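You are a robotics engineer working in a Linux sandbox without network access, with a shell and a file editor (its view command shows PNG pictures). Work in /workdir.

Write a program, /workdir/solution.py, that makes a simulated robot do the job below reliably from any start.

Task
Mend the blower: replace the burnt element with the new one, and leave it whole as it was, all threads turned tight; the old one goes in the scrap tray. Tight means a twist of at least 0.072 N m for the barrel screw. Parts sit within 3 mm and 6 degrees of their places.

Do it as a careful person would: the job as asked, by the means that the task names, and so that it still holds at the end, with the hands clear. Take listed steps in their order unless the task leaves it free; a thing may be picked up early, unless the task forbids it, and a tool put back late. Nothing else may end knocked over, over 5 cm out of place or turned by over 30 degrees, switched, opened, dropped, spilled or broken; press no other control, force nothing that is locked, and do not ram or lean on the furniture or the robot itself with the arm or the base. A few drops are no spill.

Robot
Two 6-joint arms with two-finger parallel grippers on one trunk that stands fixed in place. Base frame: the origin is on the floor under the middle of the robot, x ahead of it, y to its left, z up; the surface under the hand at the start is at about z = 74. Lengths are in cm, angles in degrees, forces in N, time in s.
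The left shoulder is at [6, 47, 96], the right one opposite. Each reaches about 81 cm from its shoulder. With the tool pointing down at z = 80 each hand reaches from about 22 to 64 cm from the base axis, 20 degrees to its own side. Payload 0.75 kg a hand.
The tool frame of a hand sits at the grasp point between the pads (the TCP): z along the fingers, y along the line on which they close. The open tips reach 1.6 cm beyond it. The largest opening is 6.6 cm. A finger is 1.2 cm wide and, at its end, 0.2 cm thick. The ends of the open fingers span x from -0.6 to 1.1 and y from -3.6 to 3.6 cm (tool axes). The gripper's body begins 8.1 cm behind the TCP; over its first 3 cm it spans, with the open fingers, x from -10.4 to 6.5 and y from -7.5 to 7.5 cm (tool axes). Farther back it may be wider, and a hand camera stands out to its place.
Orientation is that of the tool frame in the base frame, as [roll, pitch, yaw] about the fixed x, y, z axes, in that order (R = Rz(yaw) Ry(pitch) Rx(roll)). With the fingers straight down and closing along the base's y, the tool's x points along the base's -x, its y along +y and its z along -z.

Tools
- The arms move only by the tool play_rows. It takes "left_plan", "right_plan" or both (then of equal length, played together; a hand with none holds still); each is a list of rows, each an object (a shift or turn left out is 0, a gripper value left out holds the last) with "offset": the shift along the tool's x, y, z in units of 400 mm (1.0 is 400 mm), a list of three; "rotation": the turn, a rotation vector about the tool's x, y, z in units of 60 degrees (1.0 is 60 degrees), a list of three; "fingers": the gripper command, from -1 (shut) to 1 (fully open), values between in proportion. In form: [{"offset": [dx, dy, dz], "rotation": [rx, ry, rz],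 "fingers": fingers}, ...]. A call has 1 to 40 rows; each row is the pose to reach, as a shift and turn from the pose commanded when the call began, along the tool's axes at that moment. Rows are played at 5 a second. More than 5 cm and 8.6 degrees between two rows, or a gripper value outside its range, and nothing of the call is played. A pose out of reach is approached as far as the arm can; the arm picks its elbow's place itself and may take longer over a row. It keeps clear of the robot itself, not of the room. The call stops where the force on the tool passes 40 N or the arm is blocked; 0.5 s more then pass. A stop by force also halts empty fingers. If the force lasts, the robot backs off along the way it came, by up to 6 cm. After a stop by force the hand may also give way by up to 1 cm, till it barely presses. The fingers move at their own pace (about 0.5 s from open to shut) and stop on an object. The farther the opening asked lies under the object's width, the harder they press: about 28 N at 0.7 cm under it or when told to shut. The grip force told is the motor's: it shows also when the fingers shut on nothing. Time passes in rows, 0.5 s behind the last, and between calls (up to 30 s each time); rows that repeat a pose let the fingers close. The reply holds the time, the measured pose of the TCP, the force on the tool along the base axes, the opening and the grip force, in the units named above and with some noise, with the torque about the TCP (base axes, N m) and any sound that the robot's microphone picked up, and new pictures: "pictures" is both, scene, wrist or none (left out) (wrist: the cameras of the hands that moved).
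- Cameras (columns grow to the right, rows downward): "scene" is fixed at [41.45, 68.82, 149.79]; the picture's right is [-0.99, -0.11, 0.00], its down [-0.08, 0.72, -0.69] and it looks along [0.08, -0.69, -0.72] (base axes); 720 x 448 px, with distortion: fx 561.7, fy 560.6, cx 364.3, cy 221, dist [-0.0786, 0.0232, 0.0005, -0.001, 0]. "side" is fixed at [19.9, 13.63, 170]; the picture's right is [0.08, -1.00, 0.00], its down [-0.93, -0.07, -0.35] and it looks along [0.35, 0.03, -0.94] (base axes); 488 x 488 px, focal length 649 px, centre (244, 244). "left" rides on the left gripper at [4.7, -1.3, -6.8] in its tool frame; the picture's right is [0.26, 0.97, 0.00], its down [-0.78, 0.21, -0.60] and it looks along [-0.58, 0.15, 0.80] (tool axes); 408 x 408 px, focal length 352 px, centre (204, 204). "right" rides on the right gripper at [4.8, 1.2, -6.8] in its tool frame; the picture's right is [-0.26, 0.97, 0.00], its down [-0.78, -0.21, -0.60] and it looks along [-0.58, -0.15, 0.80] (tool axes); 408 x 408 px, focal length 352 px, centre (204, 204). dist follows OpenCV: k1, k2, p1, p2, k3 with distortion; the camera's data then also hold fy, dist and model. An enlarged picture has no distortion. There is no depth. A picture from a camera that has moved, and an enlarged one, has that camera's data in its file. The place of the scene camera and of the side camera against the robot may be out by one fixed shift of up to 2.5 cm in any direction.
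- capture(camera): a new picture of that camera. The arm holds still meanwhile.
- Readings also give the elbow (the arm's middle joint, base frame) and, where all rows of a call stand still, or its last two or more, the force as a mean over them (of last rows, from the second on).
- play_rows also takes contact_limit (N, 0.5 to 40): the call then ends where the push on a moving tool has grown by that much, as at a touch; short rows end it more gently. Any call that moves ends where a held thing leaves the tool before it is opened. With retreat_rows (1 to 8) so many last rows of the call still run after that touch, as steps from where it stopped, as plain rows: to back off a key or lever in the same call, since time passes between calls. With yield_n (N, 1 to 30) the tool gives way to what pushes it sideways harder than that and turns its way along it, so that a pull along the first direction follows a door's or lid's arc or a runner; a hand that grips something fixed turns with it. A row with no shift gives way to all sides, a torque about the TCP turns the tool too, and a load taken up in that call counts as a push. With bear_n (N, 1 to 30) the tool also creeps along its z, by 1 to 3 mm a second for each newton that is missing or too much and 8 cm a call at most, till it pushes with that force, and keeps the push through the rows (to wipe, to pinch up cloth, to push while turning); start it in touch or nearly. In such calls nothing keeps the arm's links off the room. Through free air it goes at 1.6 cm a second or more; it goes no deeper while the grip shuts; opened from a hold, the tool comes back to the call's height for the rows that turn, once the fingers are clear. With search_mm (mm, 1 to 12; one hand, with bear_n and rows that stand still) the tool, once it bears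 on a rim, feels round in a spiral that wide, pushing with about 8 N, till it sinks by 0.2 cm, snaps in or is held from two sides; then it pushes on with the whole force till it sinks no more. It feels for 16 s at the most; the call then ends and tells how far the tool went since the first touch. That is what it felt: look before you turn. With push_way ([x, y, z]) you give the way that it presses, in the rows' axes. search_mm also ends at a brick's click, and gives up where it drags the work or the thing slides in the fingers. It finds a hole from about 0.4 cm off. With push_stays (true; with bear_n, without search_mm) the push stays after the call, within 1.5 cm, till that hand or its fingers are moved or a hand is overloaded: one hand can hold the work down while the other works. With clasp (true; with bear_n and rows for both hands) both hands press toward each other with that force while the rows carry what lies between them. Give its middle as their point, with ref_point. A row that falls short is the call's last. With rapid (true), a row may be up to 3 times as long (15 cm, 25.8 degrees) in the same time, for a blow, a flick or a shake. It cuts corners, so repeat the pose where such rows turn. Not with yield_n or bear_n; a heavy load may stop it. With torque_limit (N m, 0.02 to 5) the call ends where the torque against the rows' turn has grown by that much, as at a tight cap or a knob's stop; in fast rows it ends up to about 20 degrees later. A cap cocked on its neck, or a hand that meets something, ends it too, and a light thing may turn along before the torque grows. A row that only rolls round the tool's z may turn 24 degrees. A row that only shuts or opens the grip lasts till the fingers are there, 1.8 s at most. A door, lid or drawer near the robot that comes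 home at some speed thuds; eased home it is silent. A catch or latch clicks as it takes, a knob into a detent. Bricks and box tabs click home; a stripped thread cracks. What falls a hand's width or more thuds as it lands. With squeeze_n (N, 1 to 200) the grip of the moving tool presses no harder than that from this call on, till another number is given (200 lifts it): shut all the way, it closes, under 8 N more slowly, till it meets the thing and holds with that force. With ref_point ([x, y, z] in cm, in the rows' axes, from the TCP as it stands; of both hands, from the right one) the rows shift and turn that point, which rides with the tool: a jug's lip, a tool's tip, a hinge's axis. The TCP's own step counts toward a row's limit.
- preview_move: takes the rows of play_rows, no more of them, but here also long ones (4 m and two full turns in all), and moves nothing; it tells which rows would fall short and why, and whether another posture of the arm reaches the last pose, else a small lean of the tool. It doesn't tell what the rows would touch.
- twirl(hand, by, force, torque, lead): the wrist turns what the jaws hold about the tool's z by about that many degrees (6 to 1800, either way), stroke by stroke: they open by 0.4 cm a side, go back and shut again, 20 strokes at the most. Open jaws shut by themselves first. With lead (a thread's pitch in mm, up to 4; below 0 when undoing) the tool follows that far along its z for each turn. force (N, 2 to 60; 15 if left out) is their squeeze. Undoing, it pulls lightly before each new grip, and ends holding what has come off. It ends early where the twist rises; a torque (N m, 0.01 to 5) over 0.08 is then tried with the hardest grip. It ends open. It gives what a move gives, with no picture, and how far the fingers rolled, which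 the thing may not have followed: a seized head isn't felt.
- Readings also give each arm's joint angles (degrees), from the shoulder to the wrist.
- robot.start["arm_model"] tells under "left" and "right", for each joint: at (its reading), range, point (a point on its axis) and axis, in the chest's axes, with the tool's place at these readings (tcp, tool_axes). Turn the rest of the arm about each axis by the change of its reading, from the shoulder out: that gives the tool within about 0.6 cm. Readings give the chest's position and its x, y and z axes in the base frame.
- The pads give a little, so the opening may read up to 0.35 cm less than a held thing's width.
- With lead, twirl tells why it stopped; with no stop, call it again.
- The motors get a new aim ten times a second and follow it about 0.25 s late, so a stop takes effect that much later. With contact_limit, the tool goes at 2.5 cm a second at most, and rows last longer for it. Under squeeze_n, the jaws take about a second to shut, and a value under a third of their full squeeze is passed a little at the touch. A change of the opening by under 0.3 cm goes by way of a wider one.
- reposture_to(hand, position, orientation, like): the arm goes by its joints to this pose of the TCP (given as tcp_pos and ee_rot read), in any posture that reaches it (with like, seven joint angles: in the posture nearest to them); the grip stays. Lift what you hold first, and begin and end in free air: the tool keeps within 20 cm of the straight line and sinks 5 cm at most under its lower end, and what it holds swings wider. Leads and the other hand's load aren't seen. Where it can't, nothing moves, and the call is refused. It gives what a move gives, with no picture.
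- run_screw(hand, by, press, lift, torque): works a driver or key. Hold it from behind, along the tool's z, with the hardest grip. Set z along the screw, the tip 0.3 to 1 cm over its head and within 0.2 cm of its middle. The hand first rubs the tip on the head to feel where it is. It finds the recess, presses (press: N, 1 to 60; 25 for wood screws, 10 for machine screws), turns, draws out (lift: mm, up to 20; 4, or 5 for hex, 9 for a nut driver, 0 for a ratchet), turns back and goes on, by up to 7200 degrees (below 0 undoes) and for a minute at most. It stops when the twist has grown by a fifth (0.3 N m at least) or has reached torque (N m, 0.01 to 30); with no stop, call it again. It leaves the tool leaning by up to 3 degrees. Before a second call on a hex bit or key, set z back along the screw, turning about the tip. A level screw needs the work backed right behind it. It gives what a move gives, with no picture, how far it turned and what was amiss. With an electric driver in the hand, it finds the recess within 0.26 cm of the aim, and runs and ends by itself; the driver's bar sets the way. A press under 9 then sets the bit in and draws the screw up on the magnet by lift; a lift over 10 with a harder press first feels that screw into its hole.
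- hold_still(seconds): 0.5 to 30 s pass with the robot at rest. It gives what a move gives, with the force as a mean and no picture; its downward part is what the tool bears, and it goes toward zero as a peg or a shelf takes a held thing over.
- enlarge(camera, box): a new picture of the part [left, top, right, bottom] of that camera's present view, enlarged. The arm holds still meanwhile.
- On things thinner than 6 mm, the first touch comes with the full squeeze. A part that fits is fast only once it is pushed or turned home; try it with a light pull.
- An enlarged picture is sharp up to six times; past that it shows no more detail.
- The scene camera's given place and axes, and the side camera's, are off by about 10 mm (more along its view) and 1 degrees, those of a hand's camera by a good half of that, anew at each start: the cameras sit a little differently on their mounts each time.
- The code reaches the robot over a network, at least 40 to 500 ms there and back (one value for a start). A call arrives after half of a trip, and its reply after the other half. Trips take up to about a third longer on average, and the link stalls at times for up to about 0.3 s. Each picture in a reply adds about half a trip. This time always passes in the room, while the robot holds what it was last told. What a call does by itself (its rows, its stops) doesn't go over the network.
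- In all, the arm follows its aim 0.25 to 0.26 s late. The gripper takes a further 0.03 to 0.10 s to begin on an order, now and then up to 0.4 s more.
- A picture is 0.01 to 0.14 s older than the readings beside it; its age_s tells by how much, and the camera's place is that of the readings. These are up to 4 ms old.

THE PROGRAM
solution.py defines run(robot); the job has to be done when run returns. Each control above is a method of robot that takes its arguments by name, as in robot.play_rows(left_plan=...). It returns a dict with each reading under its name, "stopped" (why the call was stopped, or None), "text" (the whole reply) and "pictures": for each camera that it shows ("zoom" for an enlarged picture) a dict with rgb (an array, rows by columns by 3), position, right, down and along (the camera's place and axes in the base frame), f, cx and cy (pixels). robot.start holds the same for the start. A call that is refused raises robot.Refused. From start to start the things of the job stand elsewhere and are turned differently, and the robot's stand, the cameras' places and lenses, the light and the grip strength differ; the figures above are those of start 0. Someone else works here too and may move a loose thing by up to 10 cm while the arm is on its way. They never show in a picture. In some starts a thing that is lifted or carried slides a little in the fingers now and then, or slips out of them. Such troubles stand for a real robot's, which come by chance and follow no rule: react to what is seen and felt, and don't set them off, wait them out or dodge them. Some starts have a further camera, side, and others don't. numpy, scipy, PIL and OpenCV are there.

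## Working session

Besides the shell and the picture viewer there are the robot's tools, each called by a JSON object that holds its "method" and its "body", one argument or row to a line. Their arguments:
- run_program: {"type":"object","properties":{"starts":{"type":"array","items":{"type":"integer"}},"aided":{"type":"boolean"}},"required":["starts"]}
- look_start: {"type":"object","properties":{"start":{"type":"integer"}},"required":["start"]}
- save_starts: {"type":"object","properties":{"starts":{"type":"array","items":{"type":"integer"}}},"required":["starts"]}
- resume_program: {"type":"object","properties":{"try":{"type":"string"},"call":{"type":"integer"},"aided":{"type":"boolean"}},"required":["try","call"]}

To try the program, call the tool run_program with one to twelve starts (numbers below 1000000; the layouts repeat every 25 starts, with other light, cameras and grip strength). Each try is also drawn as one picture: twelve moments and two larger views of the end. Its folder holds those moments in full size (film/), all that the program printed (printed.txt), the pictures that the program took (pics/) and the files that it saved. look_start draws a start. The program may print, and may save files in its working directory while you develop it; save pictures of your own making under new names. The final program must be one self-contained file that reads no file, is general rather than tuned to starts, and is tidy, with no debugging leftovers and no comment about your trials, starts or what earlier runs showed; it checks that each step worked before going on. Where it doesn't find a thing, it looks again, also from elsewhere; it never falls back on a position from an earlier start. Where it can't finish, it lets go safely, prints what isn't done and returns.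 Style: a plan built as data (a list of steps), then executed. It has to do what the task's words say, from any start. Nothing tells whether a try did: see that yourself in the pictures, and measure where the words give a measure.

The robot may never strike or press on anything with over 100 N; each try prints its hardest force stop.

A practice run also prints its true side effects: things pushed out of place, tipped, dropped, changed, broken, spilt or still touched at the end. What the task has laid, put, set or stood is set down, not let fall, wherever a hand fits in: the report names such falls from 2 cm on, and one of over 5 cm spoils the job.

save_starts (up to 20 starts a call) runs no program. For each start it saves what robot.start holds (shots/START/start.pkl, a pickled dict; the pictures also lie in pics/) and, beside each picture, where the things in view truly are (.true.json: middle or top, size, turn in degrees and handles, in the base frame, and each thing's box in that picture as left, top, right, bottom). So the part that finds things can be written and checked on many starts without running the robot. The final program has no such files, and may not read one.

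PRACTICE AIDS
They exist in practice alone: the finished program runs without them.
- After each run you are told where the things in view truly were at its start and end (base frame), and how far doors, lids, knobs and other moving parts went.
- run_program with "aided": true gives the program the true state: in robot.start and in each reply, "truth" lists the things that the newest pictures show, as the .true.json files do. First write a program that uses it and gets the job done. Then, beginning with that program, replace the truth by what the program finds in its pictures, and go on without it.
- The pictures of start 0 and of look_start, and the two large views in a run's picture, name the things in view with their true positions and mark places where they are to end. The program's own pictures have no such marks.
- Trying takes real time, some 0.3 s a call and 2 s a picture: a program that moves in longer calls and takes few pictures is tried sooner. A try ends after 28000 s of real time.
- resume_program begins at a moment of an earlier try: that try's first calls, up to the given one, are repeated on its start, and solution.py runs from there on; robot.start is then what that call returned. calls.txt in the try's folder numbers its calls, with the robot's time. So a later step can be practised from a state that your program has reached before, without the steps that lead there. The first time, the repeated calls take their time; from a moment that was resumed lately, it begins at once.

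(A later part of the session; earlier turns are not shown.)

```bash
cd /workdir; cat dev/src/j_job.py
```

```text
# ---------------------------------------------------------------- the job

# For each part: the height of its foot where it meets what it goes onto, how widely it feels about
# there at the first try, and whether it snaps in.
Fit = collections.namedtuple("Fit", "entry search snaps")
FITS = {"new element": Fit(0.9, 0.22, True), "sleeve": Fit(5.2, 0, False), "barrel": Fit(6.8, 0, False),
        "guard": Fit(4.8, 0, False), "nozzle": Fit(7.5, 0, True)}
NUDGED = vec(0.06, 0.06, 0.005, 0.02, 0.02, 0.6)
SEATED = vec(0.03, 0.03, 0.03, 0.3, 0.3, 0.7)
# The height of the bit in a tight screw, how far a screw rises until it is free, and how far in one stroke.
BIT_HEIGHT, THREAD, RISE = 0.56, 0.47, 0.055
STROKE, TIGHT_TORQUE = 270, 0.18
# The height of a tight screw's top.
HEAD_HEIGHT = 0.77
UNDO_SCREWS = [("undo", 0), ("undo", 1), ("put_back", "driver")]


class Job(Hands):
    """The steps of the repair. Each may be called again after it has failed."""

    def __init__(self, robot):
        super().__init__(robot)
        self.levels = [BIT_HEIGHT] * len(SCREW_HOLES)

    def stack_height(self):
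        return max([part.p[2] + part.model.top for part in self.world.riders(self.blower)], default=0)

    def height_of(self, thing):
        return self.world.relative(thing, self.blower)[0][2]

    def look_at_blower(self, around=None, width=None):
        """The left camera learns where the blower and its outermost part are."""
        arm, world = self.left, self.world
        self.view = world.snap(arm, around, width)
        world.make_out(arm, self.view, self.blower, (NUDGED, 10 * NUDGED), ORIGIN, 0.4)
        world.observe(arm, self.view, self.board)
        return [world.observe(arm, self.view, part) for part in world.riders(self.blower)[-1:]]

    def shows_on_top(self):
        return min(self.look_at_blower()) > self.world.enough()

    def gauge(self, thing, play=IN_JAWS):
        """Learns how the held part stands to the blower; returns the height of its foot."""
        self.regard(thing, play)
        self.look_at_blower()
        self.world.observe(self.left, self.view, thing)
        return self.height_of(thing)

    def pull_off(self, thing):
        """Grips the outermost part and draws it straight up until it is free."""
        def look(_):
            if not self.shows_on_top():
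                raise Trouble(f"the {thing.name} does not show on the blower")

        arm, rested = self.left, (thing.p, thing.R)
        self.stand_by(self.right)
        self.grip_from_above(thing, look)
        p, R = arm.pose()
        for _ in range(5):
            if arm.pose()[0][2] < p[2] + 0.7:
                arm.push(0.5 * Z)
        if self.gauge(thing, IN_JAWS * (1, 1, 5, 1, 1, 1)) < SEATS[thing.name] + 0.4:
            self.release(thing, self.blower, *rested, SEATED)
            raise Trouble(f"the {thing.name} does not come off", UNDO_SCREWS if thing.name == "barrel" else ())
        arm.move(p + (self.stack_height() - SEATS[thing.name] + 2.2) * Z, R, step=0.9)
        self.regard(thing)

    def wrist_for(self, thing, p, R):
        """The angle of the last joint at which the held thing has this pose on the board."""
        at, axes, _ = self.aim(thing, self.board, p, R)
        return wrap(bearing(axes[:, 0]) - bearing(thing.parent.chain.shoulder - at))

    def either_way(self, thing, p, yaw):
        """Of two turns of the held thing, half a turn apart, the one that is easier for the wrist."""
        return min((turn(Z * yaw), turn(Z * (yaw + 180))), key=lambda R: abs(self.wrist_for(thing, p, R)))

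    def take_off(self, name):
        """Takes a part off and stands it aside; the barrel on the bar, which leaves room for its screws."""
        thing = self.world[name]
        if thing.p is None:
            self.locate(thing)
        if thing.parent is self.blower:
            self.pull_off(thing)
        if thing.parent is self.left and name == "barrel":
            self.set_down(thing, BAR_TOP, self.either_way(thing, BAR_TOP, 90), floor=BAR_TOP[2])
        elif thing.parent is self.left:
            self.park(thing)

    def is_in_tray(self, thing):
        p, R = self.world.relative(thing, self.world["tray"])
        return thing.parent is self.board and np.all(np.abs(p + R @ thing.model.middle) < (5.5, 4, 3))

    def scrap(self, name):
        thing, tray = self.world[name], self.world["tray"]
        self.find(tray.name)
        if thing.p is None:
            self.locate(thing)
        if self.is_in_tray(thing):
            return
        self.fetch(thing, self.right)
        self.stand_by(self.left)
        self.face(self.right, self.world.place_of(tray), 30)
        self.check_on(self.right, tray)
        spots = [(tray.p + tray.R @ (x, y, 0)) * (1, 1, 0) for y in (0, -0.9, 0.9) for x in (0, -1.2, 1.2, -2.4, 2.4)]
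        self.lay_down(thing, spots, TRAY_FLOOR, look=[tray])
        self.forget(thing)
        self.seek(thing)
        if not self.is_in_tray(thing):
            raise Trouble(f"the {name} is not in the tray")

    def steer(self, thing, R, height, how, **options):
        """Brings the foot of the held part to this height over the plate."""
        how(self.left, *self.aim(thing, self.blower, height * Z, R), **options)

    def wriggle(self, thing, R, top, bottom, width):
        """Lowers the held part while it swings about its axis and circles, ever wider up to this width.

        As it bears on something, the arm gives way outward; so the circles lie a little inward.
        """
        arm, poses = self.left, []
        inward = unit((arm.chain.shoulder - self.world.place_of(self.blower)) * (1, 1, 0))
        for row in range(1, 37 if width else 9):
            sunk, swing_width = min(row / 8, 1), width * min((36 - row) / 3, 1)
            place = swing_width * (0.2 + row / 45) * heading(40 * row) + (top + (bottom - top) * sunk) * Z
            at, axes, about = self.aim(thing, self.blower, place, turn(30 * swing_width * np.sin(0.9 * row) * Z) @ R)
            poses.append((at + 0.3 * width * sunk * inward, axes))
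        arm.play(arm.through(poses, about), free=False)

    def start_on(self, thing, R):
        """Gets the held part started on what it goes onto; where it catches, it feels about."""
        (entry, search, _), clear = FITS[thing.name], self.stack_height()
        self.steer(thing, R, clear + 3, self.travel)
        for height in (clear + 1.5, entry + 0.4):
            self.gauge(thing)
            self.steer(thing, R, height, Arm.go, within=0.1, step=1.2)
        for width in (search, 0.16, 0.22, 0.26, 0.22, 0.26):
            self.steer(thing, R, entry + 0.3, Arm.settle)
            self.gauge(thing, IN_JAWS / 2)
            self.steer(thing, R, entry + 0.3, Arm.settle, within=0.05)
            self.wriggle(thing, R, entry + 0.15, entry - 0.45, width)
            if self.gauge(thing, IN_JAWS * (1, 1, 3, 1, 1, 1)) < entry - 0.2:
                return
        raise Trouble(f"the {thing.name} does not go on")

    def is_fast(self):
        """Presses the held part harder until it snaps in; if it is silent, tries it with a light pull."""
        for _ in range(3):
            if not self.link.heard("snap"):
                self.left.push(-0.3 * Z)
        return self.link.heard("snap") or self.left.push(0.1 * Z) + self.left.push(0.35 * Z) < 0.15

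    def press_down(self, thing, R):
        for height in (0, -0.3):
            self.steer(thing, R, SEATS[thing.name] + height, Arm.nudge, free=False)

    def is_down(self, thing):
        return self.gauge(thing, IN_JAWS * (1, 1, 3, 1, 1, 1)) < SEATS[thing.name] + 0.2

    def screw_heads(self, risen, half):
        """What the present picture shows where the heads of the barrel's screws are if they stand upright."""
        p, R = self.world.seen_from(self.left, self.world["barrel"])
        return [self.view.patch(p + R @ (hole + (HEAD_HEIGHT + risen) * Z), R, half) for hole in SCREW_HOLES]

    def seat_barrel(self, barrel):
        """Lowers the barrel until both its screws stand in their holes. One that misses tips over, and looks different."""
        hanging = None
        for _ in range(8):
            self.steer(barrel, UPRIGHT, 1.3, Arm.go, within=0.2, step=0.7)
            self.gauge(barrel)
            hanging = hanging or self.screw_heads(0, 0.32)
            self.steer(barrel, UPRIGHT, 0.95, Arm.settle, within=0.06)
            self.wriggle(barrel, UPRIGHT, 0.85, 0.55, 0.13)
            self.press_down(barrel, UPRIGHT)
            if not self.is_down(barrel):
                continue
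            if all(cv2.matchTemplate(now, before, cv2.TM_CCOEFF_NORMED).max() > 0.58
                   for now, before in zip(self.screw_heads(THREAD, 0.52), hanging)):
                return True
        return False

    def seat(self, thing, R):
        """Takes a part that is started all the way down; returns whether it is home."""
        seat = SEATS[thing.name]
        if self.height_of(thing) > seat + 1.5:
            self.steer(thing, R, seat + 1.2, Arm.move, step=0.7)
            self.gauge(thing)
            self.steer(thing, R, seat + 1.1, Arm.settle, within=0.06)
            self.steer(thing, R, seat + 0.5, Arm.nudge)
        self.press_down(thing, R)
        return self.is_fast() if FITS[thing.name].snaps else self.is_down(thing)

    def put_on(self, name):
        thing, R = self.world[name], UPRIGHT
        self.fetch(thing, self.left)
        if name == "new element":
            self.sight_pins(thing)
            R = self.either_way(thing, ORIGIN, 0)
        self.link.sounds.clear()
        self.start_on(thing, R)
        if not (self.seat_barrel(thing) if name == "barrel" else self.seat(thing, R)):
            raise Trouble(f"the {name} does not go home")
        self.release(thing, self.blower, SEATS[name] * Z, R, SEATED)
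        if not self.shows_on_top():
            self.lose(thing, "does not show on its seat")

    def put_back(self, name):
        thing = self.world[name]
        self.fetch(thing, self.right)
        p, R = self.taken_from[name]
        self.set_down(thing, p, R @ turn(-Z * bearing(-thing.R[2])) @ turn(Z * bearing(R[2])))
        self.stand_by(self.right)

    def steer_bit(self, spot, height, how, **options):
        """Brings the driver's tip to this height over a spot of the plate."""
        place = self.world.place_of(self.blower, spot + height * Z)
        how(self.left, place, frame(-Z, self.left.pose()[1][:, 0]), self.world["driver"].p, **options)

    def carry_bit(self, place):
        self.travel(self.left, place, downward(bearing(self.left.chain.shoulder - place)), self.world["driver"].p)

    def sight_tip(self):
        """Learns just where the driver's tip is, with the plain mat behind it."""
        driver, arm = self.world["driver"], self.left
        spot = self.free_spots(arm, lambda place, free: min(free, 8) - 0.05 * norm(place - arm.chain.shoulder))[0]
        self.carry_bit(self.world.place_of(self.board, spot + 8 * Z))
        self.regard(driver, IN_JAWS * (1, 1, 2, 1, 1, 12))
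        self.view = self.world.snap(arm, self.world.place_of(driver), 4.5)
        plays, rolls = (IN_JAWS * (0.5, 0.5, 0.5, 0.5, 0.5, 5), 2 * IN_JAWS), [(0, roll, 0) for roll in (0, 20, -20, 45)]
        if not self.world.make_out(arm, self.view, driver, plays, self.grip_point(driver), 0.6, rolls):
            raise Trouble("the driver's tip does not show")

    def look_at_bit(self):
        """Learns where the driver's tip is on the blower, and returns that."""
        if min(self.look_at_blower(self.world.place_of(self.world["driver"]), 7)) < 0.3:
            raise Trouble("the barrel does not show beside the driver's tip")
        return self.world.relative(self.world["driver"], self.blower)[0]

    def bring_bit(self, screw):
        """Takes the driver's tip to a screw. A touch on the plate beside it tells how far the tip stands out."""
        driver, beside = self.world["driver"], turn(-50 * Z) @ SCREW_HOLES[screw]
        for _ in range(3):
            self.fetch(driver, self.left)
            self.sight_tip()
            if self.is_held_well(driver):
                break
        self.carry_bit(self.world.place_of(self.blower, beside + 10 * Z))
        for height in (5, 0.9):
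            self.look_at_blower()
            self.steer_bit(beside, height, Arm.go, step=2)
        for depth in (0.45, 0.8, 1.15):
            self.steer_bit(beside, 0.65 - depth, Arm.nudge, free=False)
            self.steer_bit(beside, -depth, Arm.nudge, free=False)
            if self.look_at_bit()[2] > 0.25 - depth:
                self.world.loosen(driver, (0, 0, 0.3, 0, 0, 0))
                self.world.touch(driver, self.blower, beside, (9, 9, 0.01))
                return self.steer_bit(beside, self.levels[screw] + 0.8, Arm.move)
        raise Trouble("the driver's tip does not meet the plate")

    def stroke(self, screw, way):
        """Sets the bit into a screw and swings the wrist once. Returns whether that met the torque."""
        arm, hole, level = self.left, SCREW_HOLES[screw], self.levels[screw]
        is_firm = level < BIT_HEIGHT + 2.5 * RISE
        arm.roll(arm.q[5] - way * STROKE / 2)
        self.steer_bit(hole, level + 0.65, Arm.settle, within=0.15)
        self.look_at_bit()
        for tries_left in (3, 2, 1, 0):
            self.steer_bit(hole, level + 0.6, Arm.settle, within=0.09)
            self.steer_bit(hole, level + 0.2, Arm.nudge)
            self.steer_bit(hole, level - (0.45 if is_firm or way > 0 else 0.2), Arm.nudge, free=False)
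            miss = self.world.relative(self.world["driver"], self.blower)[0] - hole - level * Z
            if norm(miss[:2]) < 0.18 and miss[2] < 0.18 or not tries_left:
                break
            self.lift_bit(screw)
        limit = TIGHT_TORQUE * (2 if is_firm and way < 0 else 1)
        return (arm.roll(way * STROKE, 12 if is_firm else 22, torque_limit=limit)
                and arm.roll(way * min(40, 170 - abs(arm.q[5])), 8, torque_limit=limit))

    def lift_bit(self, screw):
        arm, driver = self.left, self.world["driver"]
        height = self.height_of(driver)
        arm.nudge(arm.point(driver.p) + 0.8 * Z, arm.pose()[1], driver.p)
        if self.height_of(driver) < height + 0.55:
            self.steer_bit(SCREW_HOLES[screw], height + 0.8, Arm.nudge)

    def drive(self, screw, way, is_done):
        """Works a screw, stroke by stroke. The bit's height tells whether it sat in the screw, and how far that is out."""
        driver, hole, levels, doubts = self.world["driver"], SCREW_HOLES[screw], [], 0
        self.bring_bit(screw)
        for _ in range(20):
            resists = self.stroke(screw, way)
            tip = self.look_at_bit() - hole
            sat = (norm(tip[:2]) < 0.35 and -0.2 < tip[2] - BIT_HEIGHT < THREAD + 0.2
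                   and abs(tip[2] - self.levels[screw] + way * RISE / 2) < 0.14 + RISE * doubts)
            doubts = 0 if sat else doubts + 1
            if sat:
                self.world.loosen(driver, (0, 0, 0, 0.1, 0.4, 0), self.grip_point(driver))
                self.world.touch(driver, self.blower, hole, (0.05, 0.05, 9))
                self.levels[screw] = self.height_of(driver)
                levels.append(self.levels[screw])
            self.lift_bit(screw)
            done = sat and is_done(self.levels[screw] - BIT_HEIGHT, resists, levels)
            if done or resists or not sat:
                self.steer_bit(hole, 10, Arm.move)
                if done:
                    return
                if doubts > 5:
                    break
                self.bring_bit(screw)
        raise Trouble(f"screw {screw + 1} does not come to its end")

    def undo(self, screw):
        """Turns a screw back until it has risen by its thread and rises no more."""
        def is_free(risen, resists, levels):
            stays = len(levels) > 3 and np.ptp(levels[-4:]) < 1.5 * RISE
            return risen > 0.7 * THREAD and (resists or stays or len(levels) > THREAD / RISE + 1)

        self.drive(screw, -1, is_free)

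    def tighten(self, screw):
        """Turns a screw in until it is down and resists with the torque."""
        self.drive(screw, 1, lambda risen, resists, _: resists and risen < 0.4 * THREAD)

    def clear_hands(self):
        for arm in self.world.arms:
            self.back_off(arm)
            self.stand_by(arm)

    def recover(self):
        """After a setback: notes what has left the jaws, gets the hands clear and looks at the blower again."""
        self.link.call("hold_still", seconds=1)
        for arm in self.world.arms:
            thing = self.held_by(arm)
            if thing is not None and not self.is_gripped(thing):
                self.forget(thing)
            if self.held_by(arm) is None:
                arm.set_fingers(arm.gap + 1.2)
            self.back_off(arm)
            self.world.doubt(arm, LOCAL, 3)
        self.part_hands()
        for arm in self.world.arms:
            if self.held_by(arm) is None:
                arm.set_fingers(arm.OPENING)
        if self.blower.p is not None:
            self.check_blower()

    def put_away(self, hand):
        """Sets down whatever a hand still holds."""
        thing = self.held_by(getattr(self, hand))
        if thing is not None and thing.parent is self.left and angle_between(thing.R[:, 2], -Z) < 45:
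            (self.park if RESTS[thing.name][0][1][2, 2] > 0.9 else self.hand_over)(thing)
        if thing is not None and isinstance(thing.parent, Arm):
            self.lay_handily(thing)

    def let_go(self, hand):
        """The last resort: lowers a hand over a free place until its load rests on the mat, and opens it."""
        arm = getattr(self, hand)
        thing = self.held_by(arm)
        if thing is not None:
            spot = self.free_spots(arm, lambda place, free: min(free, 10) - 0.1 * norm(place - arm.chain.shoulder))[0]
            place, R = self.world.place_of(self.board, spot), arm.pose()[1]
            self.travel(arm, place + Z * (3 - Room(self.world, arm).height(place, R)), R)
            for _ in range(12):
                if arm.push(-0.5 * Z) < 0.2:
                    break
            self.release(thing, self.board, *self.world.relative(thing, self.board), SHIFTED)

    def attempt(self, action, *arguments):
        """Does a step, and returns the trouble if there was one."""
        try:
            getattr(self, action)(*arguments)
        except Trouble as trouble:
            return trouble
        except (ValueError, np.linalg.LinAlgError) as fault:
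            return Trouble(f"a reckoning failed ({fault})")
        return None


PLAN = [
    ("learn_mount", "right"),
    ("learn_mount", "left"),
    ("find_kit",),
    ("survey",),
    ("find", "tray"),
    ("find", "driver"),
    ("find", "new element"),
    ("take_off", "nozzle"),
    ("take_off", "guard"),
    *UNDO_SCREWS,
    ("take_off", "barrel"),
    ("take_off", "sleeve"),
    ("scrap", "burnt element"),
    ("put_on", "new element"),
    ("put_on", "sleeve"),
    ("put_on", "barrel"),
    ("tighten", 0),
    ("tighten", 1),
    ("put_back", "driver"),
    ("put_on", "guard"),
    ("put_on", "nozzle"),
    ("clear_hands",),
]
RETREAT = [("put_away", "left"), ("put_away", "right"), ("let_go", "left"), ("let_go", "right"), ("clear_hands",)]
MOST_SETBACKS = 6


def describe(step):
    return " ".join(map(str, step)).replace("_", " ")


def execute(job, plan):
    """Works through a plan; a step that fails is tried again. Returns the steps that are not done."""
    steps, setbacks = collections.deque(plan), collections.Counter()
    while steps:
        step = steps[0]
        job.world.retries = setbacks[step]
        trouble = job.attempt(*step)
        if trouble is None:
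            steps.popleft()
            continue
        print(f"Setback in '{describe(step)}': {trouble}")
        setbacks[step] += 1
        job.attempt("recover")
        if setbacks[step] > MOST_SETBACKS:
            break
        steps.extendleft(reversed(trouble.first))
    return steps


def run(robot):
    job = Job(robot)
    left_over = execute(job, PLAN)
    if left_over:
        for step in RETREAT:
            execute(job, [step])
        print("Not done:", "; ".join(map(describe, left_over)))
    else:
        print("The blower is mended.")
```

```bash
cd /workdir; cat dev/src/i_hands.py
```

```text
# ---------------------------------------------------------------- handling

# How far above its foot a thing is gripped from behind and from the side,
# the opening that the jaws then read, and how hard they squeeze.
Hold = collections.namedtuple("Hold", "behind beside width squeeze")
HOLDS = {"nozzle": Hold(2.55, 1.3, 3.15, 200), "guard": Hold(5.0, 4.2, 4.35, 20), "barrel": Hold(6.2, 2.8, 3.2, 15),
         "sleeve": Hold(4.2, 0.9, 2.75, 4), "burnt element": Hold(3.9, 0.75, 2.15, 25),
         "new element": Hold(3.9, 0.75, 2.15, 25), "driver": Hold(12.85, 10.9, 2.4, 200)}
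# The play of a thing in the jaws, as a rule and after it has slid; and the larger slides, rolls and swings.
IN_JAWS = vec(0.1, 0.04, 0.1, 0.7, 1.5, 0.7)
SLID = vec(0.5, 0.05, 0.7, 1, 9, 7)
SLIPS = list(itertools.product((0, -1.5, 1.5), (0, 30, -30, 60), (0, 18, -18, 40, -40)))
BETWEEN_HANDS = vec(0.08, 0.08, 0.08, 0, 0, 0)
# A grip on a lying thing: how far up its axis, with the camera toward its foot or its top, how the fingers
# lean along it and across it, how wide they are open, and how far their tips are to reach past its axis.
Grip = collections.namedtuple("Grip", "arm height way pitch roll opening depth")
LEAST_LEEWAY = 0.2


class Hands(Eyes):
    """Picks things up, passes them from hand to hand and sets them down.

    The left hand holds things from behind, along their axis; the right one from the side.
    """

    def __init__(self, robot):
        super().__init__(robot)
        self.taken_from = {}
        self.failed_grips = collections.Counter()
        self.chance = np.random.default_rng(0)

    def aim(self, thing, base, p, R, point=ORIGIN):
        """What gives a held thing this pose on a base: a place, the tool's axes, and the tool's point for it."""
        at, axes = self.world.relative(base, None)
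        return at + axes @ (p + R @ point), axes @ R @ thing.R.T, thing.p + thing.R @ point

    @staticmethod
    def grip_point(thing):
        """The point of a held thing's axis that is nearest to the TCP, in the thing's frame."""
        return Z * (-thing.p @ thing.R[:, 2])

    def back_off(self, arm):
        """Draws a hand back along its fingers until it is clear of everything."""
        room, (p, R) = Room(self.world, arm), arm.pose()
        for distance in range(16):
            goal = p - distance * R[:, 2]
            if min(room.clearance(goal, R), room.height(goal, R)) > 1.3:
                break
        if distance:
            arm.move(goal - 0.5 * R[:, 2], R, step=1.5)

    def close_in(self, arm, grip, look, back, aside=0):
        """Brings the open jaws to a grip from this far back, and to the camera's side; looks on the way."""
        p, R = grip()
        self.travel(arm, p + R @ vec(aside, 0, -back), R)
        for rest in (2.5, 0):
            look(rest)
            p, R = grip()
            arm.go(p - rest * R[:, 2], R, within=0.1, step=2)
        look(None)
        arm.settle(*grip(), within=0.07)

    def shut(self, arm, thing):
        """Shuts the jaws on a thing, which from then on rides with the hand."""
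        hold = HOLDS[thing.name]
        p, R = self.world.relative(thing, arm)
        arm.set_fingers(0, 6, squeeze_n=hold.squeeze)
        if abs(arm.gap - hold.width) > 0.45:
            arm.set_fingers(hold.width + 1.5)
            raise Trouble(f"the jaws missed the {thing.name}")
        self.centre(thing, arm, p, R)

    def centre(self, thing, arm, p, R):
        """Takes a thing to ride with a hand, drawn from this pose to the middle between the jaws."""
        point = Z * (-p @ R[:, 2])
        centred = swing(R[:, 2], R[:, 2] * (1, 0, 1)) @ R
        self.world.put(thing, arm, (p + R @ point) * (1, 0, 1) - centred @ point, centred, IN_JAWS, point)

    @staticmethod
    def is_gripped(thing):
        return thing.parent.gap > HOLDS[thing.name].width - 0.7

    def regard(self, thing, play=IN_JAWS):
        """Learns how a held thing sits in the jaws."""
        arm, world, pivot = thing.parent, self.world, self.grip_point(thing)
        if not self.is_gripped(thing):
            self.lose(thing, "has left the jaws")
        self.view = world.snap(arm)
        if world.make_out(arm, self.view, thing, (play, SLID), pivot, WELL_SEEN):
            return
        self.centre(thing, arm, thing.p, thing.R)
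        if not world.make_out(arm, self.view, thing, [SLID], pivot, WELL_SEEN + 0.1, SLIPS):
            raise Trouble(f"the {thing.name} does not show in the jaws")

    def release(self, thing, base, p, R, spread):
        """Opens the jaws on a thing that now rests on a base, and takes the hand away."""
        arm = thing.parent
        arm.set_fingers(arm.OPENING if abs(thing.R[2, 2]) > 0.8 else arm.gap + 1.2, 3)
        self.world.put(thing, base, p, R, spread, thing.model.middle)
        self.back_off(arm)

    def grip_from_above(self, thing, look):
        """The left hand grips a standing thing."""
        arm, world, height = self.left, self.world, HOLDS[thing.name].behind
        camera = heading(bearing(arm.chain.shoulder - world.place_of(thing)) + (0, 35, -35)[world.retries % 3])
        if thing.name == "barrel":
            camera = along(world.relative(thing, None)[1][:, 0], camera)

        def grip():
            p, R = world.relative(thing, None)
            return p + R[:, 2] * height, frame(-R[:, 2], camera)

        arm.set_fingers(arm.OPENING)
        self.close_in(arm, grip, look, thing.model.top - height + 6, 5)
        self.shut(arm, thing)

    def pick_standing(self, thing):
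        self.stand_by(self.right)
        self.grip_from_above(thing, lambda rest: self.check_on(self.left, thing, SHIFTED * (1 if rest else 0.2)))
        self.back_off(self.left)
        self.regard(thing)

    def grip_pose(self, room, thing, grip):
        """The tool's pose for a grip on a lying thing, with the fingertips off the mat; and how deep they get."""
        p, R = self.world.relative(thing, None)
        point = p + R[:, 2] * grip.height
        axes = frame(R[:, 2] * R[2, 2] - Z, -grip.way * R[:, 2]) @ turn(X * grip.roll) @ turn(Y * grip.pitch)
        axes = grip.arm.leaned(point, axes, ORIGIN)
        depth = min(grip.depth, FINGERTIP + (0.15 - room.height(point, axes)) / axes[2, 2])
        return point - (FINGERTIP - depth) * axes[:, 2], axes, depth

    def choose_grip(self, thing):
        """The best grip on a lying thing for which there is room: if it can be, one fit for handing it over."""
        hold, choices = HOLDS[thing.name], []
        room_for = functools.lru_cache(lambda arm, gap: Room(self.world, arm, gap, but=(thing, self.other(arm))))
        for arm, height, way, pitch, roll, (slack, depth) in itertools.product(
                self.world.arms, np.arange(hold.beside, hold.behind + 0.6, 0.92), (1, -1),
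                (0, 15, -15, 30, -30), (0, 11, -11, 22, -22), ((1.6, 1.6), (0.8, 1.6), (0.8, 0.55))):
            grip = Grip(arm, height, way, pitch, roll, hold.width + slack, depth)
            p, R, depth = self.grip_pose(room_for(arm, grip.opening), thing, grip)
            lean = angle_between(R[:, 2], -Z)
            ready = arm is self.right and way == 1 and height == hold.beside and abs(R[2, 0]) < 0.19
            if lean < 36 and depth > 0.35:
                choices.append((0.06 * lean + 4 * max(0.9 - depth, 0) - 0.5 * slack - 2 * ready
                                + 0.1 * abs(height - thing.model.top / 2) + 0.01 * (abs(pitch) + abs(roll))
                                + 3 * self.failed_grips[arm.side, height, way], grip, p, R))
        best, chosen = -np.inf, None
        for cost, grip, p, R in sorted(choices, key=lambda choice: choice[0]):
            needed = max(LEAST_LEEWAY, (best + cost) / 20)
            leeway = room_for(grip.arm, grip.opening).leeway(p, R, needed) if needed < 0.5 else 0
            if leeway > needed:
                joints = [grip.arm.joints_for(p - back * R[:, 2], R) for back in (0, 11)]
                if all(q is not None and abs(q[5]) < 165 for q in joints):
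                    best, chosen = 20 * leeway - cost, grip
        if chosen is None:
            raise Trouble(f"there is no room to grip the {thing.name}")
        return chosen

    def pick_lying(self, thing):
        """Picks a thing up from the side."""
        if thing.name == "new element":
            self.find_pins(thing)
        grip = self.choose_grip(thing)
        arm, world = grip.arm, self.world
        self.failed_grips[arm.side, grip.height, grip.way] += 1
        self.stand_by(self.other(arm))
        arm.set_fingers(grip.opening)

        def pose():
            room = Room(world, arm, but=(thing, self.other(arm)))
            p, R, _ = self.grip_pose(room, thing, grip)
            if room.leeway(p, R, 0) < 0.6 * LEAST_LEEWAY:
                raise Trouble(f"there is no room to grip the {thing.name} so")
            return p, R

        self.close_in(arm, pose, lambda rest: self.check_on(arm, thing, SHIFTED * (1 if rest else 0.2)), 11)
        rested = world.relative(thing, self.board)
        self.shut(arm, thing)
        self.failed_grips.clear()
        self.taken_from.setdefault(thing.name, rested)
        self.back_off(arm)
        self.regard(thing)

    def lowered(self, room, thing, p, R, floor):
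        """The aim at which a held thing, or else a fingertip, meets the floor."""
        at, axes, about = self.aim(thing, self.board, p, R, thing.model.middle)
        for _ in range(3):
            at = at + Z * (floor - room.height(at - axes @ about, axes))
            axes = room.arm.leaned(at, axes, about)
        return at, axes, about

    def set_down(self, thing, p, R, floor=0.0, look=()):
        """Sets a held thing down in this pose on the board; returns with the hand clear of it."""
        arm, world = thing.parent, self.world
        for height in (6, 1.5):
            at, axes, about = self.lowered(Room(world, arm), thing, p, R, floor)
            (self.travel if height > 2 else Arm.go)(arm, at + height * Z, axes, about)
            self.regard(thing)
            for other in (self.blower, self.board):
                world.observe(arm, self.view, other)
            for other in look:
                if not world.make_out(arm, self.view, other, [SHIFTED / 2], other.model.middle, 0.4):
                    self.lose(other, "is not where it was")
        room = Room(world, arm, arm.gap + 1.2)
        at, axes, about = self.lowered(room, thing, p, R, floor)
        arm.go(at + 0.5 * Z, axes, about, within=0.1, step=1)
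        arm.nudge(at + 0.1 * Z, axes, about)
        arm.nudge(at - 0.25 * Z, axes, about, free=False)
        here, turned = world.relative(thing, self.board)
        middle = here + turned @ thing.model.middle
        rested = swing(turned[:, 2], R[:, 2]) @ turned
        middle[2] = (p + R @ thing.model.middle)[2]
        self.release(thing, self.board, middle - rested @ thing.model.middle, rested, (0.2, 0.2, 0.03, 0.3, 0.3, 2))

    def free_spots(self, arm, merit):
        """Places on the mat, best first: clear of other things, and as the merit of their true place says."""
        room = Room(self.world, arm, but=self.world.arms)
        spots = np.array([(x, y, 0) for x in range(-14, 12, 2) for y in range(-36, 37, 2)], float)
        p, R = self.world.relative(self.board, None)
        places = spots @ R.T + p
        return spots[np.argsort([-merit(place, free) for place, free in zip(places, room.others.query(places + Z)[0])])]

    def park(self, thing):
        """Stands the thing in the left hand on a free place of the mat, turned as it is."""
        shoulder = self.left.chain.shoulder
        spot = self.free_spots(self.left, lambda place, free: min(free, 10)
                               - 0.03 * max(abs(norm((place - shoulder)[:2]) - 41) - 6, 0) ** 2 + 0.02 * place[1])[0]
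        R = self.world.relative(thing, self.board)[1]
        self.set_down(thing, spot, swing(R[:, 2], Z) @ R)

    def lay_down(self, thing, spots, floor, suits=lambda p, R: True, look=()):
        """Lays a thing that is held from the side at the first of these spots that is roomy, or else the best."""
        arm, world = thing.parent, self.world
        room = Room(world, arm, arm.gap + 1.2, but=[self.other(arm)])
        height, lying_axes = RESTS[thing.name][0]
        up, best, pose = bearing(-thing.R[2]), -np.inf, None
        for spot in spots:
            for yaw in range(0, 360, 15):
                R = turn(Z * yaw) @ lying_axes @ turn(-Z * up)
                p = spot + (floor + height) * Z - R @ thing.model.middle
                at, axes, about = self.lowered(room, thing, p, R, floor)
                q = arm.joints_for(at - axes @ about, axes)
                slope = abs(np.degrees(np.arcsin((axes @ thing.R)[2, 2])))
                fall = at[2] - room.floor - floor - height
                if q is not None and abs(q[5]) < 150 and slope < 15 and fall < 1.7 and suits(p, R):
                    free = room.clearance(at - axes @ about, axes, 1.5)
                    merit = free - 0.002 * abs(q[5]) - 0.03 * slope - max(slope / 7 - 1, 0)
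                    if free > 0.3 and merit > best:
                        best, pose = merit, (p, R)
            if best > 0.7:
                break
        if pose is None:
            raise Trouble(f"there is no place to lay the {thing.name}")
        self.set_down(thing, *pose, floor, look)

    def lay_handily(self, thing):
        """Lays a thing down where the right hand can pick it up well."""
        arm, right = thing.parent, self.right.chain.shoulder
        self.stand_by(self.other(arm))

        def merit(place, free):
            return (min(free, 5) - 0.4 * max(norm((place - right)[:2]) - 56, 0)
                    - 0.2 * max(norm((place - arm.chain.shoulder)[:2]) - 56, 0))

        def suits(p, R):
            at, axes = self.world.relative(self.board, None)
            return angle_between(-axes @ R[:, 2], (right - at - axes @ p) * (1, 1, 0)) < 125

        self.lay_down(thing, self.free_spots(arm, merit)[:40], 0, suits)

    def meeting(self, thing):
        """The pose in which the holder offers a thing: upright, over the mat, where both hands have room."""
        world, left, right, hold = self.world, self.left, self.right, HOLDS[thing.name]
        holder, best = thing.parent, (-np.inf, None)
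        rooms = {arm: Room(world, arm, but=world.arms) for arm in world.arms}
        for x, y in itertools.product((-13, -9, -5), range(-32, 1, 3)):
            spot = world.place_of(self.board, vec(x, y, 15))
            axis = unit(Z + 0.2 * heading(bearing(left.chain.shoulder - spot)))
            ahead = heading(bearing(spot - right.chain.shoulder))
            ahead = ahead - Z * (ahead @ axis) / axis[2]
            across = along(np.cross(axis, ahead), left.chain.shoulder - spot)
            poses = {right: (spot, frame(ahead, -axis)), left: (spot + (hold.behind - hold.beside) * axis, frame(-axis, across))}
            ends = [(arm, p - back * R[:, 2], R) for arm, (p, R) in poses.items()
                    for back in (0, 7 if arm is right else thing.model.top - hold.behind + 5)]
            if all(arm.joints_for(p, R) is not None for arm, p, R in ends):
                merit = (min(rooms[arm].clearance(p, R, 5) for arm, p, R in ends)
                         - 0.1 * norm(spot - left.chain.shoulder) + 0.03 * x + 1.5 * self.chance.random() * (world.retries > 0))
                best = max(best, (merit, (spot, poses[holder][1])), key=lambda choice: choice[0])
        if best[1] is None:
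            raise Trouble("there is no place for the hands to meet")
        spot, R = best[1]
        return spot, R @ swing(thing.R[:, 2], -X if holder is right else -Z), thing.p + thing.R[:, 2] * hold.beside

    def offer(self, thing):
        """Holds a thing out to the other hand."""
        taker = self.other(thing.parent)
        self.stand_by(taker)
        taker.set_fingers(taker.OPENING)
        self.travel(thing.parent, *self.meeting(thing))
        self.regard(thing)

    def crosswise_grip(self, thing):
        """The other hand's grip on an offered thing: its fingers close crosswise to those that hold it."""
        (p, R), hold, across = self.world.relative(thing, None), HOLDS[thing.name], thing.parent.pose()[1][:, 1]
        if thing.parent is self.right:
            return p + R[:, 2] * hold.behind, frame(-R[:, 2], along(across, self.left.chain.shoulder - p))
        ahead = frame(R[:, 2], along(across, p - self.right.chain.shoulder))[:, 0]
        return p + R[:, 2] * hold.beside - 0.4 * ahead, frame(ahead, -R[:, 2])

    def shows_to_taker(self, thing):
        """The other hand's camera learns where an offered thing is."""
        taker = self.other(thing.parent)
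        self.see(taker, thing.parent)
        return any(self.world.make_out(taker, self.view, thing, [play], self.grip_point(thing), needed)
                   for play, needed in ((IN_JAWS + BETWEEN_HANDS, 0.5), (SLID + 2 * BETWEEN_HANDS, 0.6)))

    def sight_pins(self, thing):
        """The right camera learns how the pins of the element in the left hand are rolled."""
        world, arm = self.world, self.right
        self.offer(thing)
        p, R = self.crosswise_grip(thing)
        self.travel(arm, p - 6 * R[:, 2], R)
        self.shows_to_taker(thing)
        self.view = world.snap(arm, world.place_of(thing), 5)
        rolls = [turn(Z * roll) for roll in range(-90, 90, 10)]
        scores = world.pin_scores(arm, self.view, thing, rolls)
        thing.R = thing.R @ rolls[scores.argmax()]
        world.loosen(thing, (0, 0, 0, 0, 0, 8), axes=thing.R)
        if scores.max() < world.enough(0.35) or world.observe(arm, self.view, thing) < world.enough():
            raise Trouble(f"the {thing.name} does not show its pins")
        self.part_hands()

    def hand_over(self, thing):
        """Passes a thing to the other hand."""
        giver, taker = thing.parent, self.other(thing.parent)
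        self.offer(thing)

        def look(rest):
            if not self.shows_to_taker(thing) and rest:
                raise Trouble(f"the {taker.side} camera does not show the {thing.name}")
            if not rest:
                self.see(giver, thing, taker)

        back = thing.model.top - HOLDS[thing.name].behind + 5 if taker is self.left else 7
        self.close_in(taker, lambda: self.crosswise_grip(thing), look, back)
        self.shut(taker, thing)
        giver.set_fingers(giver.OPENING, 3)
        self.back_off(giver)
        self.regard(thing)
        self.stand_by(self.left)
        self.stand_by(giver)

    def is_held_well(self, thing):
        """Whether a thing sits in its hand as that hand is meant to hold it."""
        hold, (x, _, _) = HOLDS[thing.name], thing.p
        if thing.parent is self.right:
            return angle_between(thing.R[:, 2], -X) < 14 and abs(self.grip_point(thing)[2] - hold.beside) < 0.5
        return (angle_between(thing.R[:, 2], -Z) < 9 and abs(self.grip_point(thing)[2] - hold.behind) < 1
                and (thing.name != "driver" or abs(x) < 0.45))

    def locate(self, thing):
        """Finds a thing that is lost. A part of the stack may have fallen onto its seat."""
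        if thing.name in SEATS:
            self.check_blower()
            thing.model = MODELS[thing.name]
            self.world.put(thing, self.blower, SEATS[thing.name] * Z, UPRIGHT, (0.05, 0.05, 0.2, 1, 1, 3))
            if self.see(self.left, thing, around=self.world.place_of(thing, thing.model.middle), width=14) > 0.7:
                return
            thing.p = None
        self.seek(thing)

    def fetch(self, thing, arm):
        """Gets a thing from wherever it is: into the left hand from behind, or the right one from the side."""
        for _ in range(9):
            if thing.p is None:
                self.locate(thing)
            elif thing.parent is self.blower:
                self.pull_off(thing)
            elif thing.parent is self.board:
                (self.pick_standing if thing.R[2, 2] > 0.9 else self.pick_lying)(thing)
            elif self.is_held_well(thing):
                if thing.parent is arm:
                    return
                self.hand_over(thing)
            elif angle_between(thing.R[:, 2], -Z) > 45:
                self.lay_handily(thing)
            elif RESTS[thing.name][0][1][2, 2] > 0.9:
                self.park(thing)
            else:
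                self.hand_over(thing)
        raise Trouble(f"the {thing.name} cannot be gripped well")
```

```bash
cd /workdir; cat dev/src/a_motion.py dev/src/b_arm.py
```

```text
"""Mends the hand blower: strips it, swaps the burnt element and builds it up again.

Lengths are in cm and angles in degrees. Poses are (position, rotation matrix) in the base frame.
"""
import collections
import functools
import itertools

import cv2
import numpy as np
from scipy.spatial import cKDTree
from scipy.spatial.transform import Rotation

UPRIGHT = X, Y, Z = np.eye(3)
ORIGIN = np.zeros(3)


class Trouble(Exception):
    """A step did not work. It may name steps that have to be done before it is tried again."""

    def __init__(self, what, first=()):
        super().__init__(what)
        self.first = first


# ---------------------------------------------------------------- geometry

def vec(*values):
    return np.array(values, float)


def norm(v):
    return float(np.linalg.norm(v))


def unit(v):
    v = np.asarray(v, float)
    return v / np.maximum(np.linalg.norm(v, axis=-1, keepdims=True), 1e-9)


def turn(rotvec):
    """The matrix of a rotation vector."""
    return cv2.Rodrigues(np.radians(np.asarray(rotvec, float)))[0]


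def rotvec(R):
    return Rotation.from_matrix(R).as_rotvec(degrees=True)


def orthonormal(R):
    u, _, v = np.linalg.svd(np.asarray(R, float))
    return u @ v


def frame(z, x):
    """Axes with this z, and an x as near to the given one as can be."""
    z = unit(z)
    x = unit(x - z * np.dot(x, z))
    return np.array([x, np.cross(z, x), z]).T


def swing(a, b):
    """The smallest rotation that takes direction a to direction b."""
    a, b = unit(a), unit(b)
    axis = np.cross(a, b)
    return turn(unit(axis) * np.degrees(np.arctan2(norm(axis), a @ b)))


def angle_between(a, b):
    return float(np.degrees(np.arccos(np.clip(unit(a) @ unit(b), -1, 1))))


def along(line, way):
    """That direction of a line which is nearer to the given way."""
    return line if line @ way >= 0 else -line


def heading(angle):
    return vec(np.cos(np.radians(angle)), np.sin(np.radians(angle)), 0)


def bearing(v):
    return float(np.degrees(np.arctan2(v[1], v[0])))


def wrap(angle, period=360):
    return (angle + period / 2) % period - period / 2


def downward(camera_side):
    """Fingers straight down, with the hand camera toward this bearing."""
    return frame(-Z, heading(camera_side))


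# ---------------------------------------------------------------- arms

# What is learnt of an arm: its joints' zero offsets, their flex under weight,
# the place of the camera on the hand, and a local shift and turn of the hand.
OFFSETS, FLEX, MOUNT, LOCAL = (slice(k, k + 6) for k in (0, 6, 12, 18))
ARM_ERRORS = 24


class Link:
    """Passes calls on to the robot, and keeps the newest readings and what was heard."""

    def __init__(self, robot):
        self.robot = robot
        self.readings = robot.start
        self.sounds = []

    def call(self, name, **arguments):
        try:
            reply = getattr(self.robot, name)(**arguments)
        except self.robot.Refused as refusal:
            raise Trouble(f"a call was refused: {refusal}") from refusal
        if "left_tcp_pos" in reply:
            self.readings = reply
        self.sounds += [line for line in reply["text"].splitlines() if line.startswith("heard")]
        return reply

    def heard(self, sound):
        return any(sound in line for line in self.sounds)


class Chain:
    """Kinematics of the six joints of an arm."""

    JOINTS = [0, 1, 3, 4, 5, 6]

    def __init__(self, start, side):
        model = start["arm_model"][side]
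        chest = np.array(start["chest position"], float).round(0)
        self.home = np.array(model["at"])[self.JOINTS]
        self.limits = np.array(model["range"])[self.JOINTS]
        self.points = np.array(model["point"])[self.JOINTS] + chest
        self.axes = unit(np.array(model["axis"])[self.JOINTS])
        self.tcp = np.array(model["tcp"]) + chest
        self.tool_axes = orthonormal(np.array(model["tool_axes"]).T)
        self.shoulder, elbow, wrist = self.points[[1, 2, 4]]
        self.wrist = self.tool_axes.T @ (wrist - self.tcp)
        self.lengths = norm(elbow - self.shoulder), norm(wrist - elbow)
        self.zeros = np.zeros(6)
        self.zeros[:3] = self.home[:3] - vec(self.axes[0, 2] * bearing(wrist - self.shoulder),
                                             0, angle_between(elbow - self.shoulder, wrist - elbow))
        self.zeros[1] -= np.degrees(np.arctan2((elbow - self.shoulder) @ heading(bearing(wrist - self.shoulder)),
                                               (elbow - self.shoulder)[2]))

    def links(self, q):
        """The tool's pose, and a point on and the direction of each joint's axis."""
        R, t, points, axes = np.eye(3), np.zeros(3), [], []
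        for point, axis, angle in zip(self.points, self.axes, q - self.home):
            points.append(R @ point + t)
            axes.append(R @ axis)
            step = turn(axis * angle)
            t = t + R @ (point - step @ point)
            R = R @ step
        return R @ self.tcp + t, R @ self.tool_axes, np.array(points), np.array(axes)

    def forward(self, q):
        return self.links(q)[:2]

    def jacobian(self, q):
        p, _, points, axes = self.links(q)
        return np.vstack([np.radians(np.cross(axes, p - points).T), axes.T])

    def solve(self, p, R, near=None):
        """Joint angles for a pose, elbow up; None if it is out of reach.

        Of the two wrist postures it takes the one nearer to the given angles, else the unflipped.
        """
        wrist = p + R @ self.wrist - self.shoulder
        reach = norm(wrist)
        upper, fore = self.lengths
        if not 20 < reach < upper + fore - 0.02:
            return None
        bend = np.degrees(np.arccos((reach ** 2 - upper ** 2 - fore ** 2) / (2 * upper * fore)))
        lift = np.degrees(np.arctan2(wrist[2], np.hypot(*wrist[:2]))
                          + np.arcsin(fore * np.sin(np.radians(bend)) / reach))
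        q = vec(self.axes[0, 2] * bearing(wrist), 90 - lift, bend, 0, 0, 0) + self.zeros
        _, plain, _, axes = self.links(q)
        basis = frame(axes[3], np.cross(axes[4], axes[3]))
        M = basis.T @ R @ plain.T @ basis
        first, pitch = np.degrees([np.arctan2(M[1, 2], M[0, 2]), np.arccos(np.clip(M[2, 2], -1, 1))])
        last = np.degrees(np.arctan2(M[2, 1], -M[2, 0])) * np.sign(axes[5] @ axes[3])
        postures = [vec(first, pitch, last), vec(wrap(first + 180), -pitch, wrap(last + 180))]
        if near is None:
            q[3:] = min(postures, key=lambda w: abs(w[0]))
        else:
            postures = [near[3:] + wrap(w - near[3:]) for w in postures]
            q[3:] = min(postures, key=lambda w: norm(w - near[3:]))
        return self.polish(p, R, q)

    def polish(self, p, R, q, damping=1e-5):
        for _ in range(2):
            at, axes = self.forward(q)
            J = self.jacobian(q)
            q = q + np.linalg.solve(J.T @ J + damping * np.eye(6),
                                    J.T @ np.r_[p - at, rotvec(R @ axes.T)])
        return q

    def allows(self, q, margin=3):
        return q is not None and bool(np.all(q > self.limits[:, 0] + margin)
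                                      and np.all(q < self.limits[:, 1] - margin))

    def gravity(self, q):
        """The weight that each joint bears, as a lever arm of the hand's weight."""
        p, R, points, axes = self.links(q)
        masses = [(1, 1.2, (points[1] + points[2]) / 2), (2, 1.0, (points[2] + points[4]) / 2),
                  (5, 1.0, p + R @ vec(-1.5, 0, -12))]
        return np.array([sum(mass * axes[j] @ np.cross(at - points[j], -Z)
                             for last, mass, at in masses if j <= last) for j in range(6)])


class Arm:
    """One arm, moved in true poses: its readings are corrected by what its camera has seen.

    The joints trail their command by the sag under gravity and by a band of friction.
    The arm tracks that lead and adds it to what it commands.
    """

    SAG = vec(0, -0.013, -0.0104, -0.01, -0.012, 0)
    FRICTION = vec(0.15, 0.27, 0.2, 0.12, 0.15, 0.14)
    FRICTION_UNDER_LOAD = vec(0, 0.0056, 0.0025, 0, 0.003, 0)
    OPENING = 6.6

    def __init__(self, link, side):
        self.link, self.side = link, side
        self.chain = Chain(link.robot.start, side)
        self.play_state = np.zeros(6)
        self.errors = np.zeros(ARM_ERRORS)

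    def read(self, name):
        return self.link.readings[f"{self.side}_{name}"]

    @property
    def gap(self):
        return self.read("finger_gap")

    @property
    def q(self):
        """The joint angles as read, refined with the pose as read."""
        coarse = np.array(self.read("joint angles"))[Chain.JOINTS]
        p, R = self.chain.forward(coarse)
        axes = Rotation.from_euler("xyz", self.read("ee_rot"), degrees=True).as_matrix()
        weight = vec(5, 5, 5, 1, 1, 1)
        J = self.chain.jacobian(coarse) * weight[:, None]
        miss = np.r_[self.read("tcp_pos") - p, rotvec(axes @ R.T)] * weight
        return coarse + np.linalg.solve(J.T @ J + np.eye(6), J.T @ miss)

    def pose_at(self, q, errors=None):
        errors = self.errors if errors is None else errors
        p, R = self.chain.forward(q + errors[OFFSETS] + errors[FLEX] * self.chain.gravity(q))
        return p + errors[LOCAL][:3], turn(errors[LOCAL][3:]) @ R

    def pose(self):
        return self.pose_at(self.q)

    def point(self, in_tool):
        p, R = self.pose()
        return p + R @ in_tool

    def joints_for(self, p, R, near=None):
        """The readings at which the tool truly has this pose; None if it cannot."""
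        errors = self.errors
        q = self.chain.solve(p - errors[LOCAL][:3], turn(-errors[LOCAL][3:]) @ R, near)
        if q is None:
            return None
        q = q - errors[OFFSETS] - errors[FLEX] * self.chain.gravity(q)
        return q if self.chain.allows(q) and q[2] > 14 else None

    def reach(self, p, R, near=None):
        q = self.joints_for(p, R, near)
        if q is None:
            raise Trouble(f"the {self.side} arm cannot reach {np.round(p, 1)}")
        return q

    def leaned(self, p, R, about):
        """The axes nearest to R with which a point of the tool reaches p.

        The wrist has to stay within reach of the shoulder, and of the elbow at its lowest.
        """
        chain, offsets = self.chain, self.errors[OFFSETS]
        (upper, fore), outward = chain.lengths, p + R @ (chain.wrist - about) - chain.shoulder
        lowest = chain.limits[1, 1] - 4.2 + offsets[1] - chain.zeros[1]
        bounds = [(chain.shoulder, (upper + fore) * np.cos(np.radians(19 + offsets[2]) / 2) - 0.12)]
        if angle_between(outward, Z) > lowest:
            bounds.append((chain.shoulder + upper * turn(unit(np.cross(Z, outward)) * lowest) @ Z, fore))
        for centre, most in bounds:
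            lever, back = R @ (chain.wrist - about), centre - p
            cosine = (back @ back + lever @ lever - most ** 2) / (2 * norm(back) * norm(lever))
            spare = np.degrees(np.arccos(np.clip(cosine, -1, 1))) - angle_between(lever, back)
            R = turn(unit(np.cross(lever, back)) * max(-spare, 0)) @ R
        return R

    def lead(self, q):
        """The middle and the half width of the band in which the command may lie at rest."""
        weight = self.chain.gravity(q)
        return self.SAG * weight, self.FRICTION + self.FRICTION_UNDER_LOAD * np.abs(weight)

    def command(self, q, play_state):
        sag, band = self.lead(q)
        return q + sag + band * play_state

    def send(self, rows, **options):
        """Plays rows, and returns whether they ended on the torque; any other stop is a trouble."""
        stop = self.link.call("play_rows", **{f"{self.side}_plan": rows}, **options)["stopped"]
        if stop:
            sag, band = self.lead(self.q)
            self.play_state = np.clip(-sag / band, -1.2, 1.2)
            if "torque grew" not in stop:
                raise Trouble(f"the {self.side} arm {stop}")
        return bool(stop)

    def play(self, path, free=True):
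        """Plays one call along these joint angles. Not free: the tool may lean on something."""
        start = self.q
        origin, axes = last = self.chain.forward(self.command(start, self.play_state))
        state = np.zeros(6) if free else self.play_state
        anchor, rows = start, []
        for q in path:
            moves = np.abs(q - anchor) > 0.03
            way = np.sign(q - anchor)
            state = np.where(moves & (state * way < 1), way, state)
            anchor = np.where(moves, q, anchor)
            p, R = self.chain.forward(self.command(q, state))
            spin = rotvec(last[1].T @ R)
            parts = int(np.ceil(max(norm(p - last[0]) / 4.8, norm(spin) / 8.3, 1e-6)))
            for share in np.arange(1, parts + 1) / parts:
                rows.append({"offset": (axes.T @ (last[0] + (p - last[0]) * share - origin) / 40).tolist(),
                             "rotation": (rotvec(axes.T @ last[1] @ turn(spin * share)) / 60).tolist()})
            last = p, R
        self.send(rows)
        end = self.q
        self.play_state = state + (path[-1] - end) / self.lead(end)[1]
        if free:
            driven = (np.abs(end - start) > 0.08) | (np.ptp(path, axis=0) > 1)
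            likely = np.where(driven, np.where(state, state, np.sign(end - start)), np.clip(self.play_state, -1, 1))
            self.play_state += (0.4 if len(path) == 1 else 0.7) * (likely - self.play_state)

    def follow(self, path):
        """Plays a path of any length."""
        for part in np.array_split(np.array(path), int(np.ceil(len(path) / 22))):
            self.play(list(part))

    def through(self, poses, about):
        """The joint angles with which a point of the tool passes through these poses."""
        path = [self.q]
        for p, R in poses:
            R = self.leaned(p, R, about)
            path.append(self.reach(p - R @ about, R, path[-1]))
        return path[1:]

    def move(self, p, R, about=ORIGIN, step=3.0):
        """Takes a point of the tool straight to p."""
        at, axes = self.pose()
        at, spin = at + axes @ about, rotvec(R @ axes.T)
        count = int(np.ceil(max(norm(p - at) / step, norm(spin) / 6.5, 1e-6)))
        self.follow(self.through([(at + (p - at) * share, turn(spin * share) @ axes)
                                  for share in np.arange(1, count + 1) / count], about))

    def sweep(self, target):
        """Goes to these joint angles, all joints together."""
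        q = self.q
        probes = [self.chain.forward(q + (target - q) * share) for share in np.linspace(0, 1, 13)]
        pace = max(max(norm(a[0] - b[0]) / 3.4, norm(rotvec(a[1].T @ b[1])) / 6.5)
                   for a, b in zip(probes, probes[1:]))
        count = int(np.ceil(12 * pace + 1e-6))
        self.follow([q + (target - q) * k / count for k in range(1, count + 1)])

    def nudge(self, p, R, about=ORIGIN, free=True):
        """One small step that puts a point of the tool at p, with as few joints as it takes."""
        q = self.q
        at, axes = self.pose_at(q)
        R, lever = self.leaned(p, R, about), axes @ about
        J = self.chain.jacobian(q)
        J[:3] += np.radians(np.cross(J[3:].T, lever).T)
        weight = vec(1, 1, 0.5, 0.06, 0.06, 0.06)
        miss = np.r_[p - at - lever, rotvec(R @ axes.T)] * weight
        J = J * weight[:, None]
        used = np.ones(6, bool)
        while True:
            step = np.zeros(6)
            step[used] = np.linalg.solve(J[:, used].T @ J[:, used] + 4e-4 * np.eye(used.sum()), J[:, used].T @ miss)
            slight = np.where(used, np.abs(step) * np.maximum(np.linalg.norm(J, axis=0), 0.2), np.inf)
            if slight.min() > 0.045 or used.sum() == 1:
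                break
            used[slight.argmin()] = False
        self.play([q + step], free)

    def push(self, by):
        """Sends the tool this much beyond where it is, whatever holds it; returns how far it went."""
        p, R = self.pose()
        self.nudge(p + by, R, free=False)
        return (self.pose()[0] - p) @ unit(by)

    def settle(self, p, R, about=ORIGIN, within=0.08, tries=8):
        """Brings a point of the tool to p, within this distance sideways."""
        R = self.leaned(p, R, about)
        for _ in range(tries):
            at, axes = self.pose()
            miss = p - at - axes @ about
            if norm(miss[:2]) < within and abs(miss[2]) < 0.12 + within and norm(rotvec(R @ axes.T)) < 1.2:
                break
            self.nudge(p, R, about)

    def go(self, p, R, about=ORIGIN, within=0.15, step=3.0):
        self.move(p, R, about, step)
        self.settle(p, R, about, within)

    def roll(self, by, step=22, **options):
        """Turns the last joint alone; positive is clockwise, seen from behind the hand."""
        count = int(np.ceil(abs(by) / step + 1e-6))
        return self.send([{"rotation": [0, 0, by * k / count / 60]} for k in range(1, count + 1)], **options)

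    def set_fingers(self, opening, rows=2, **options):
        self.send([{"fingers": 2 * min(opening / self.OPENING, 1) - 1}] * rows, **options)
```

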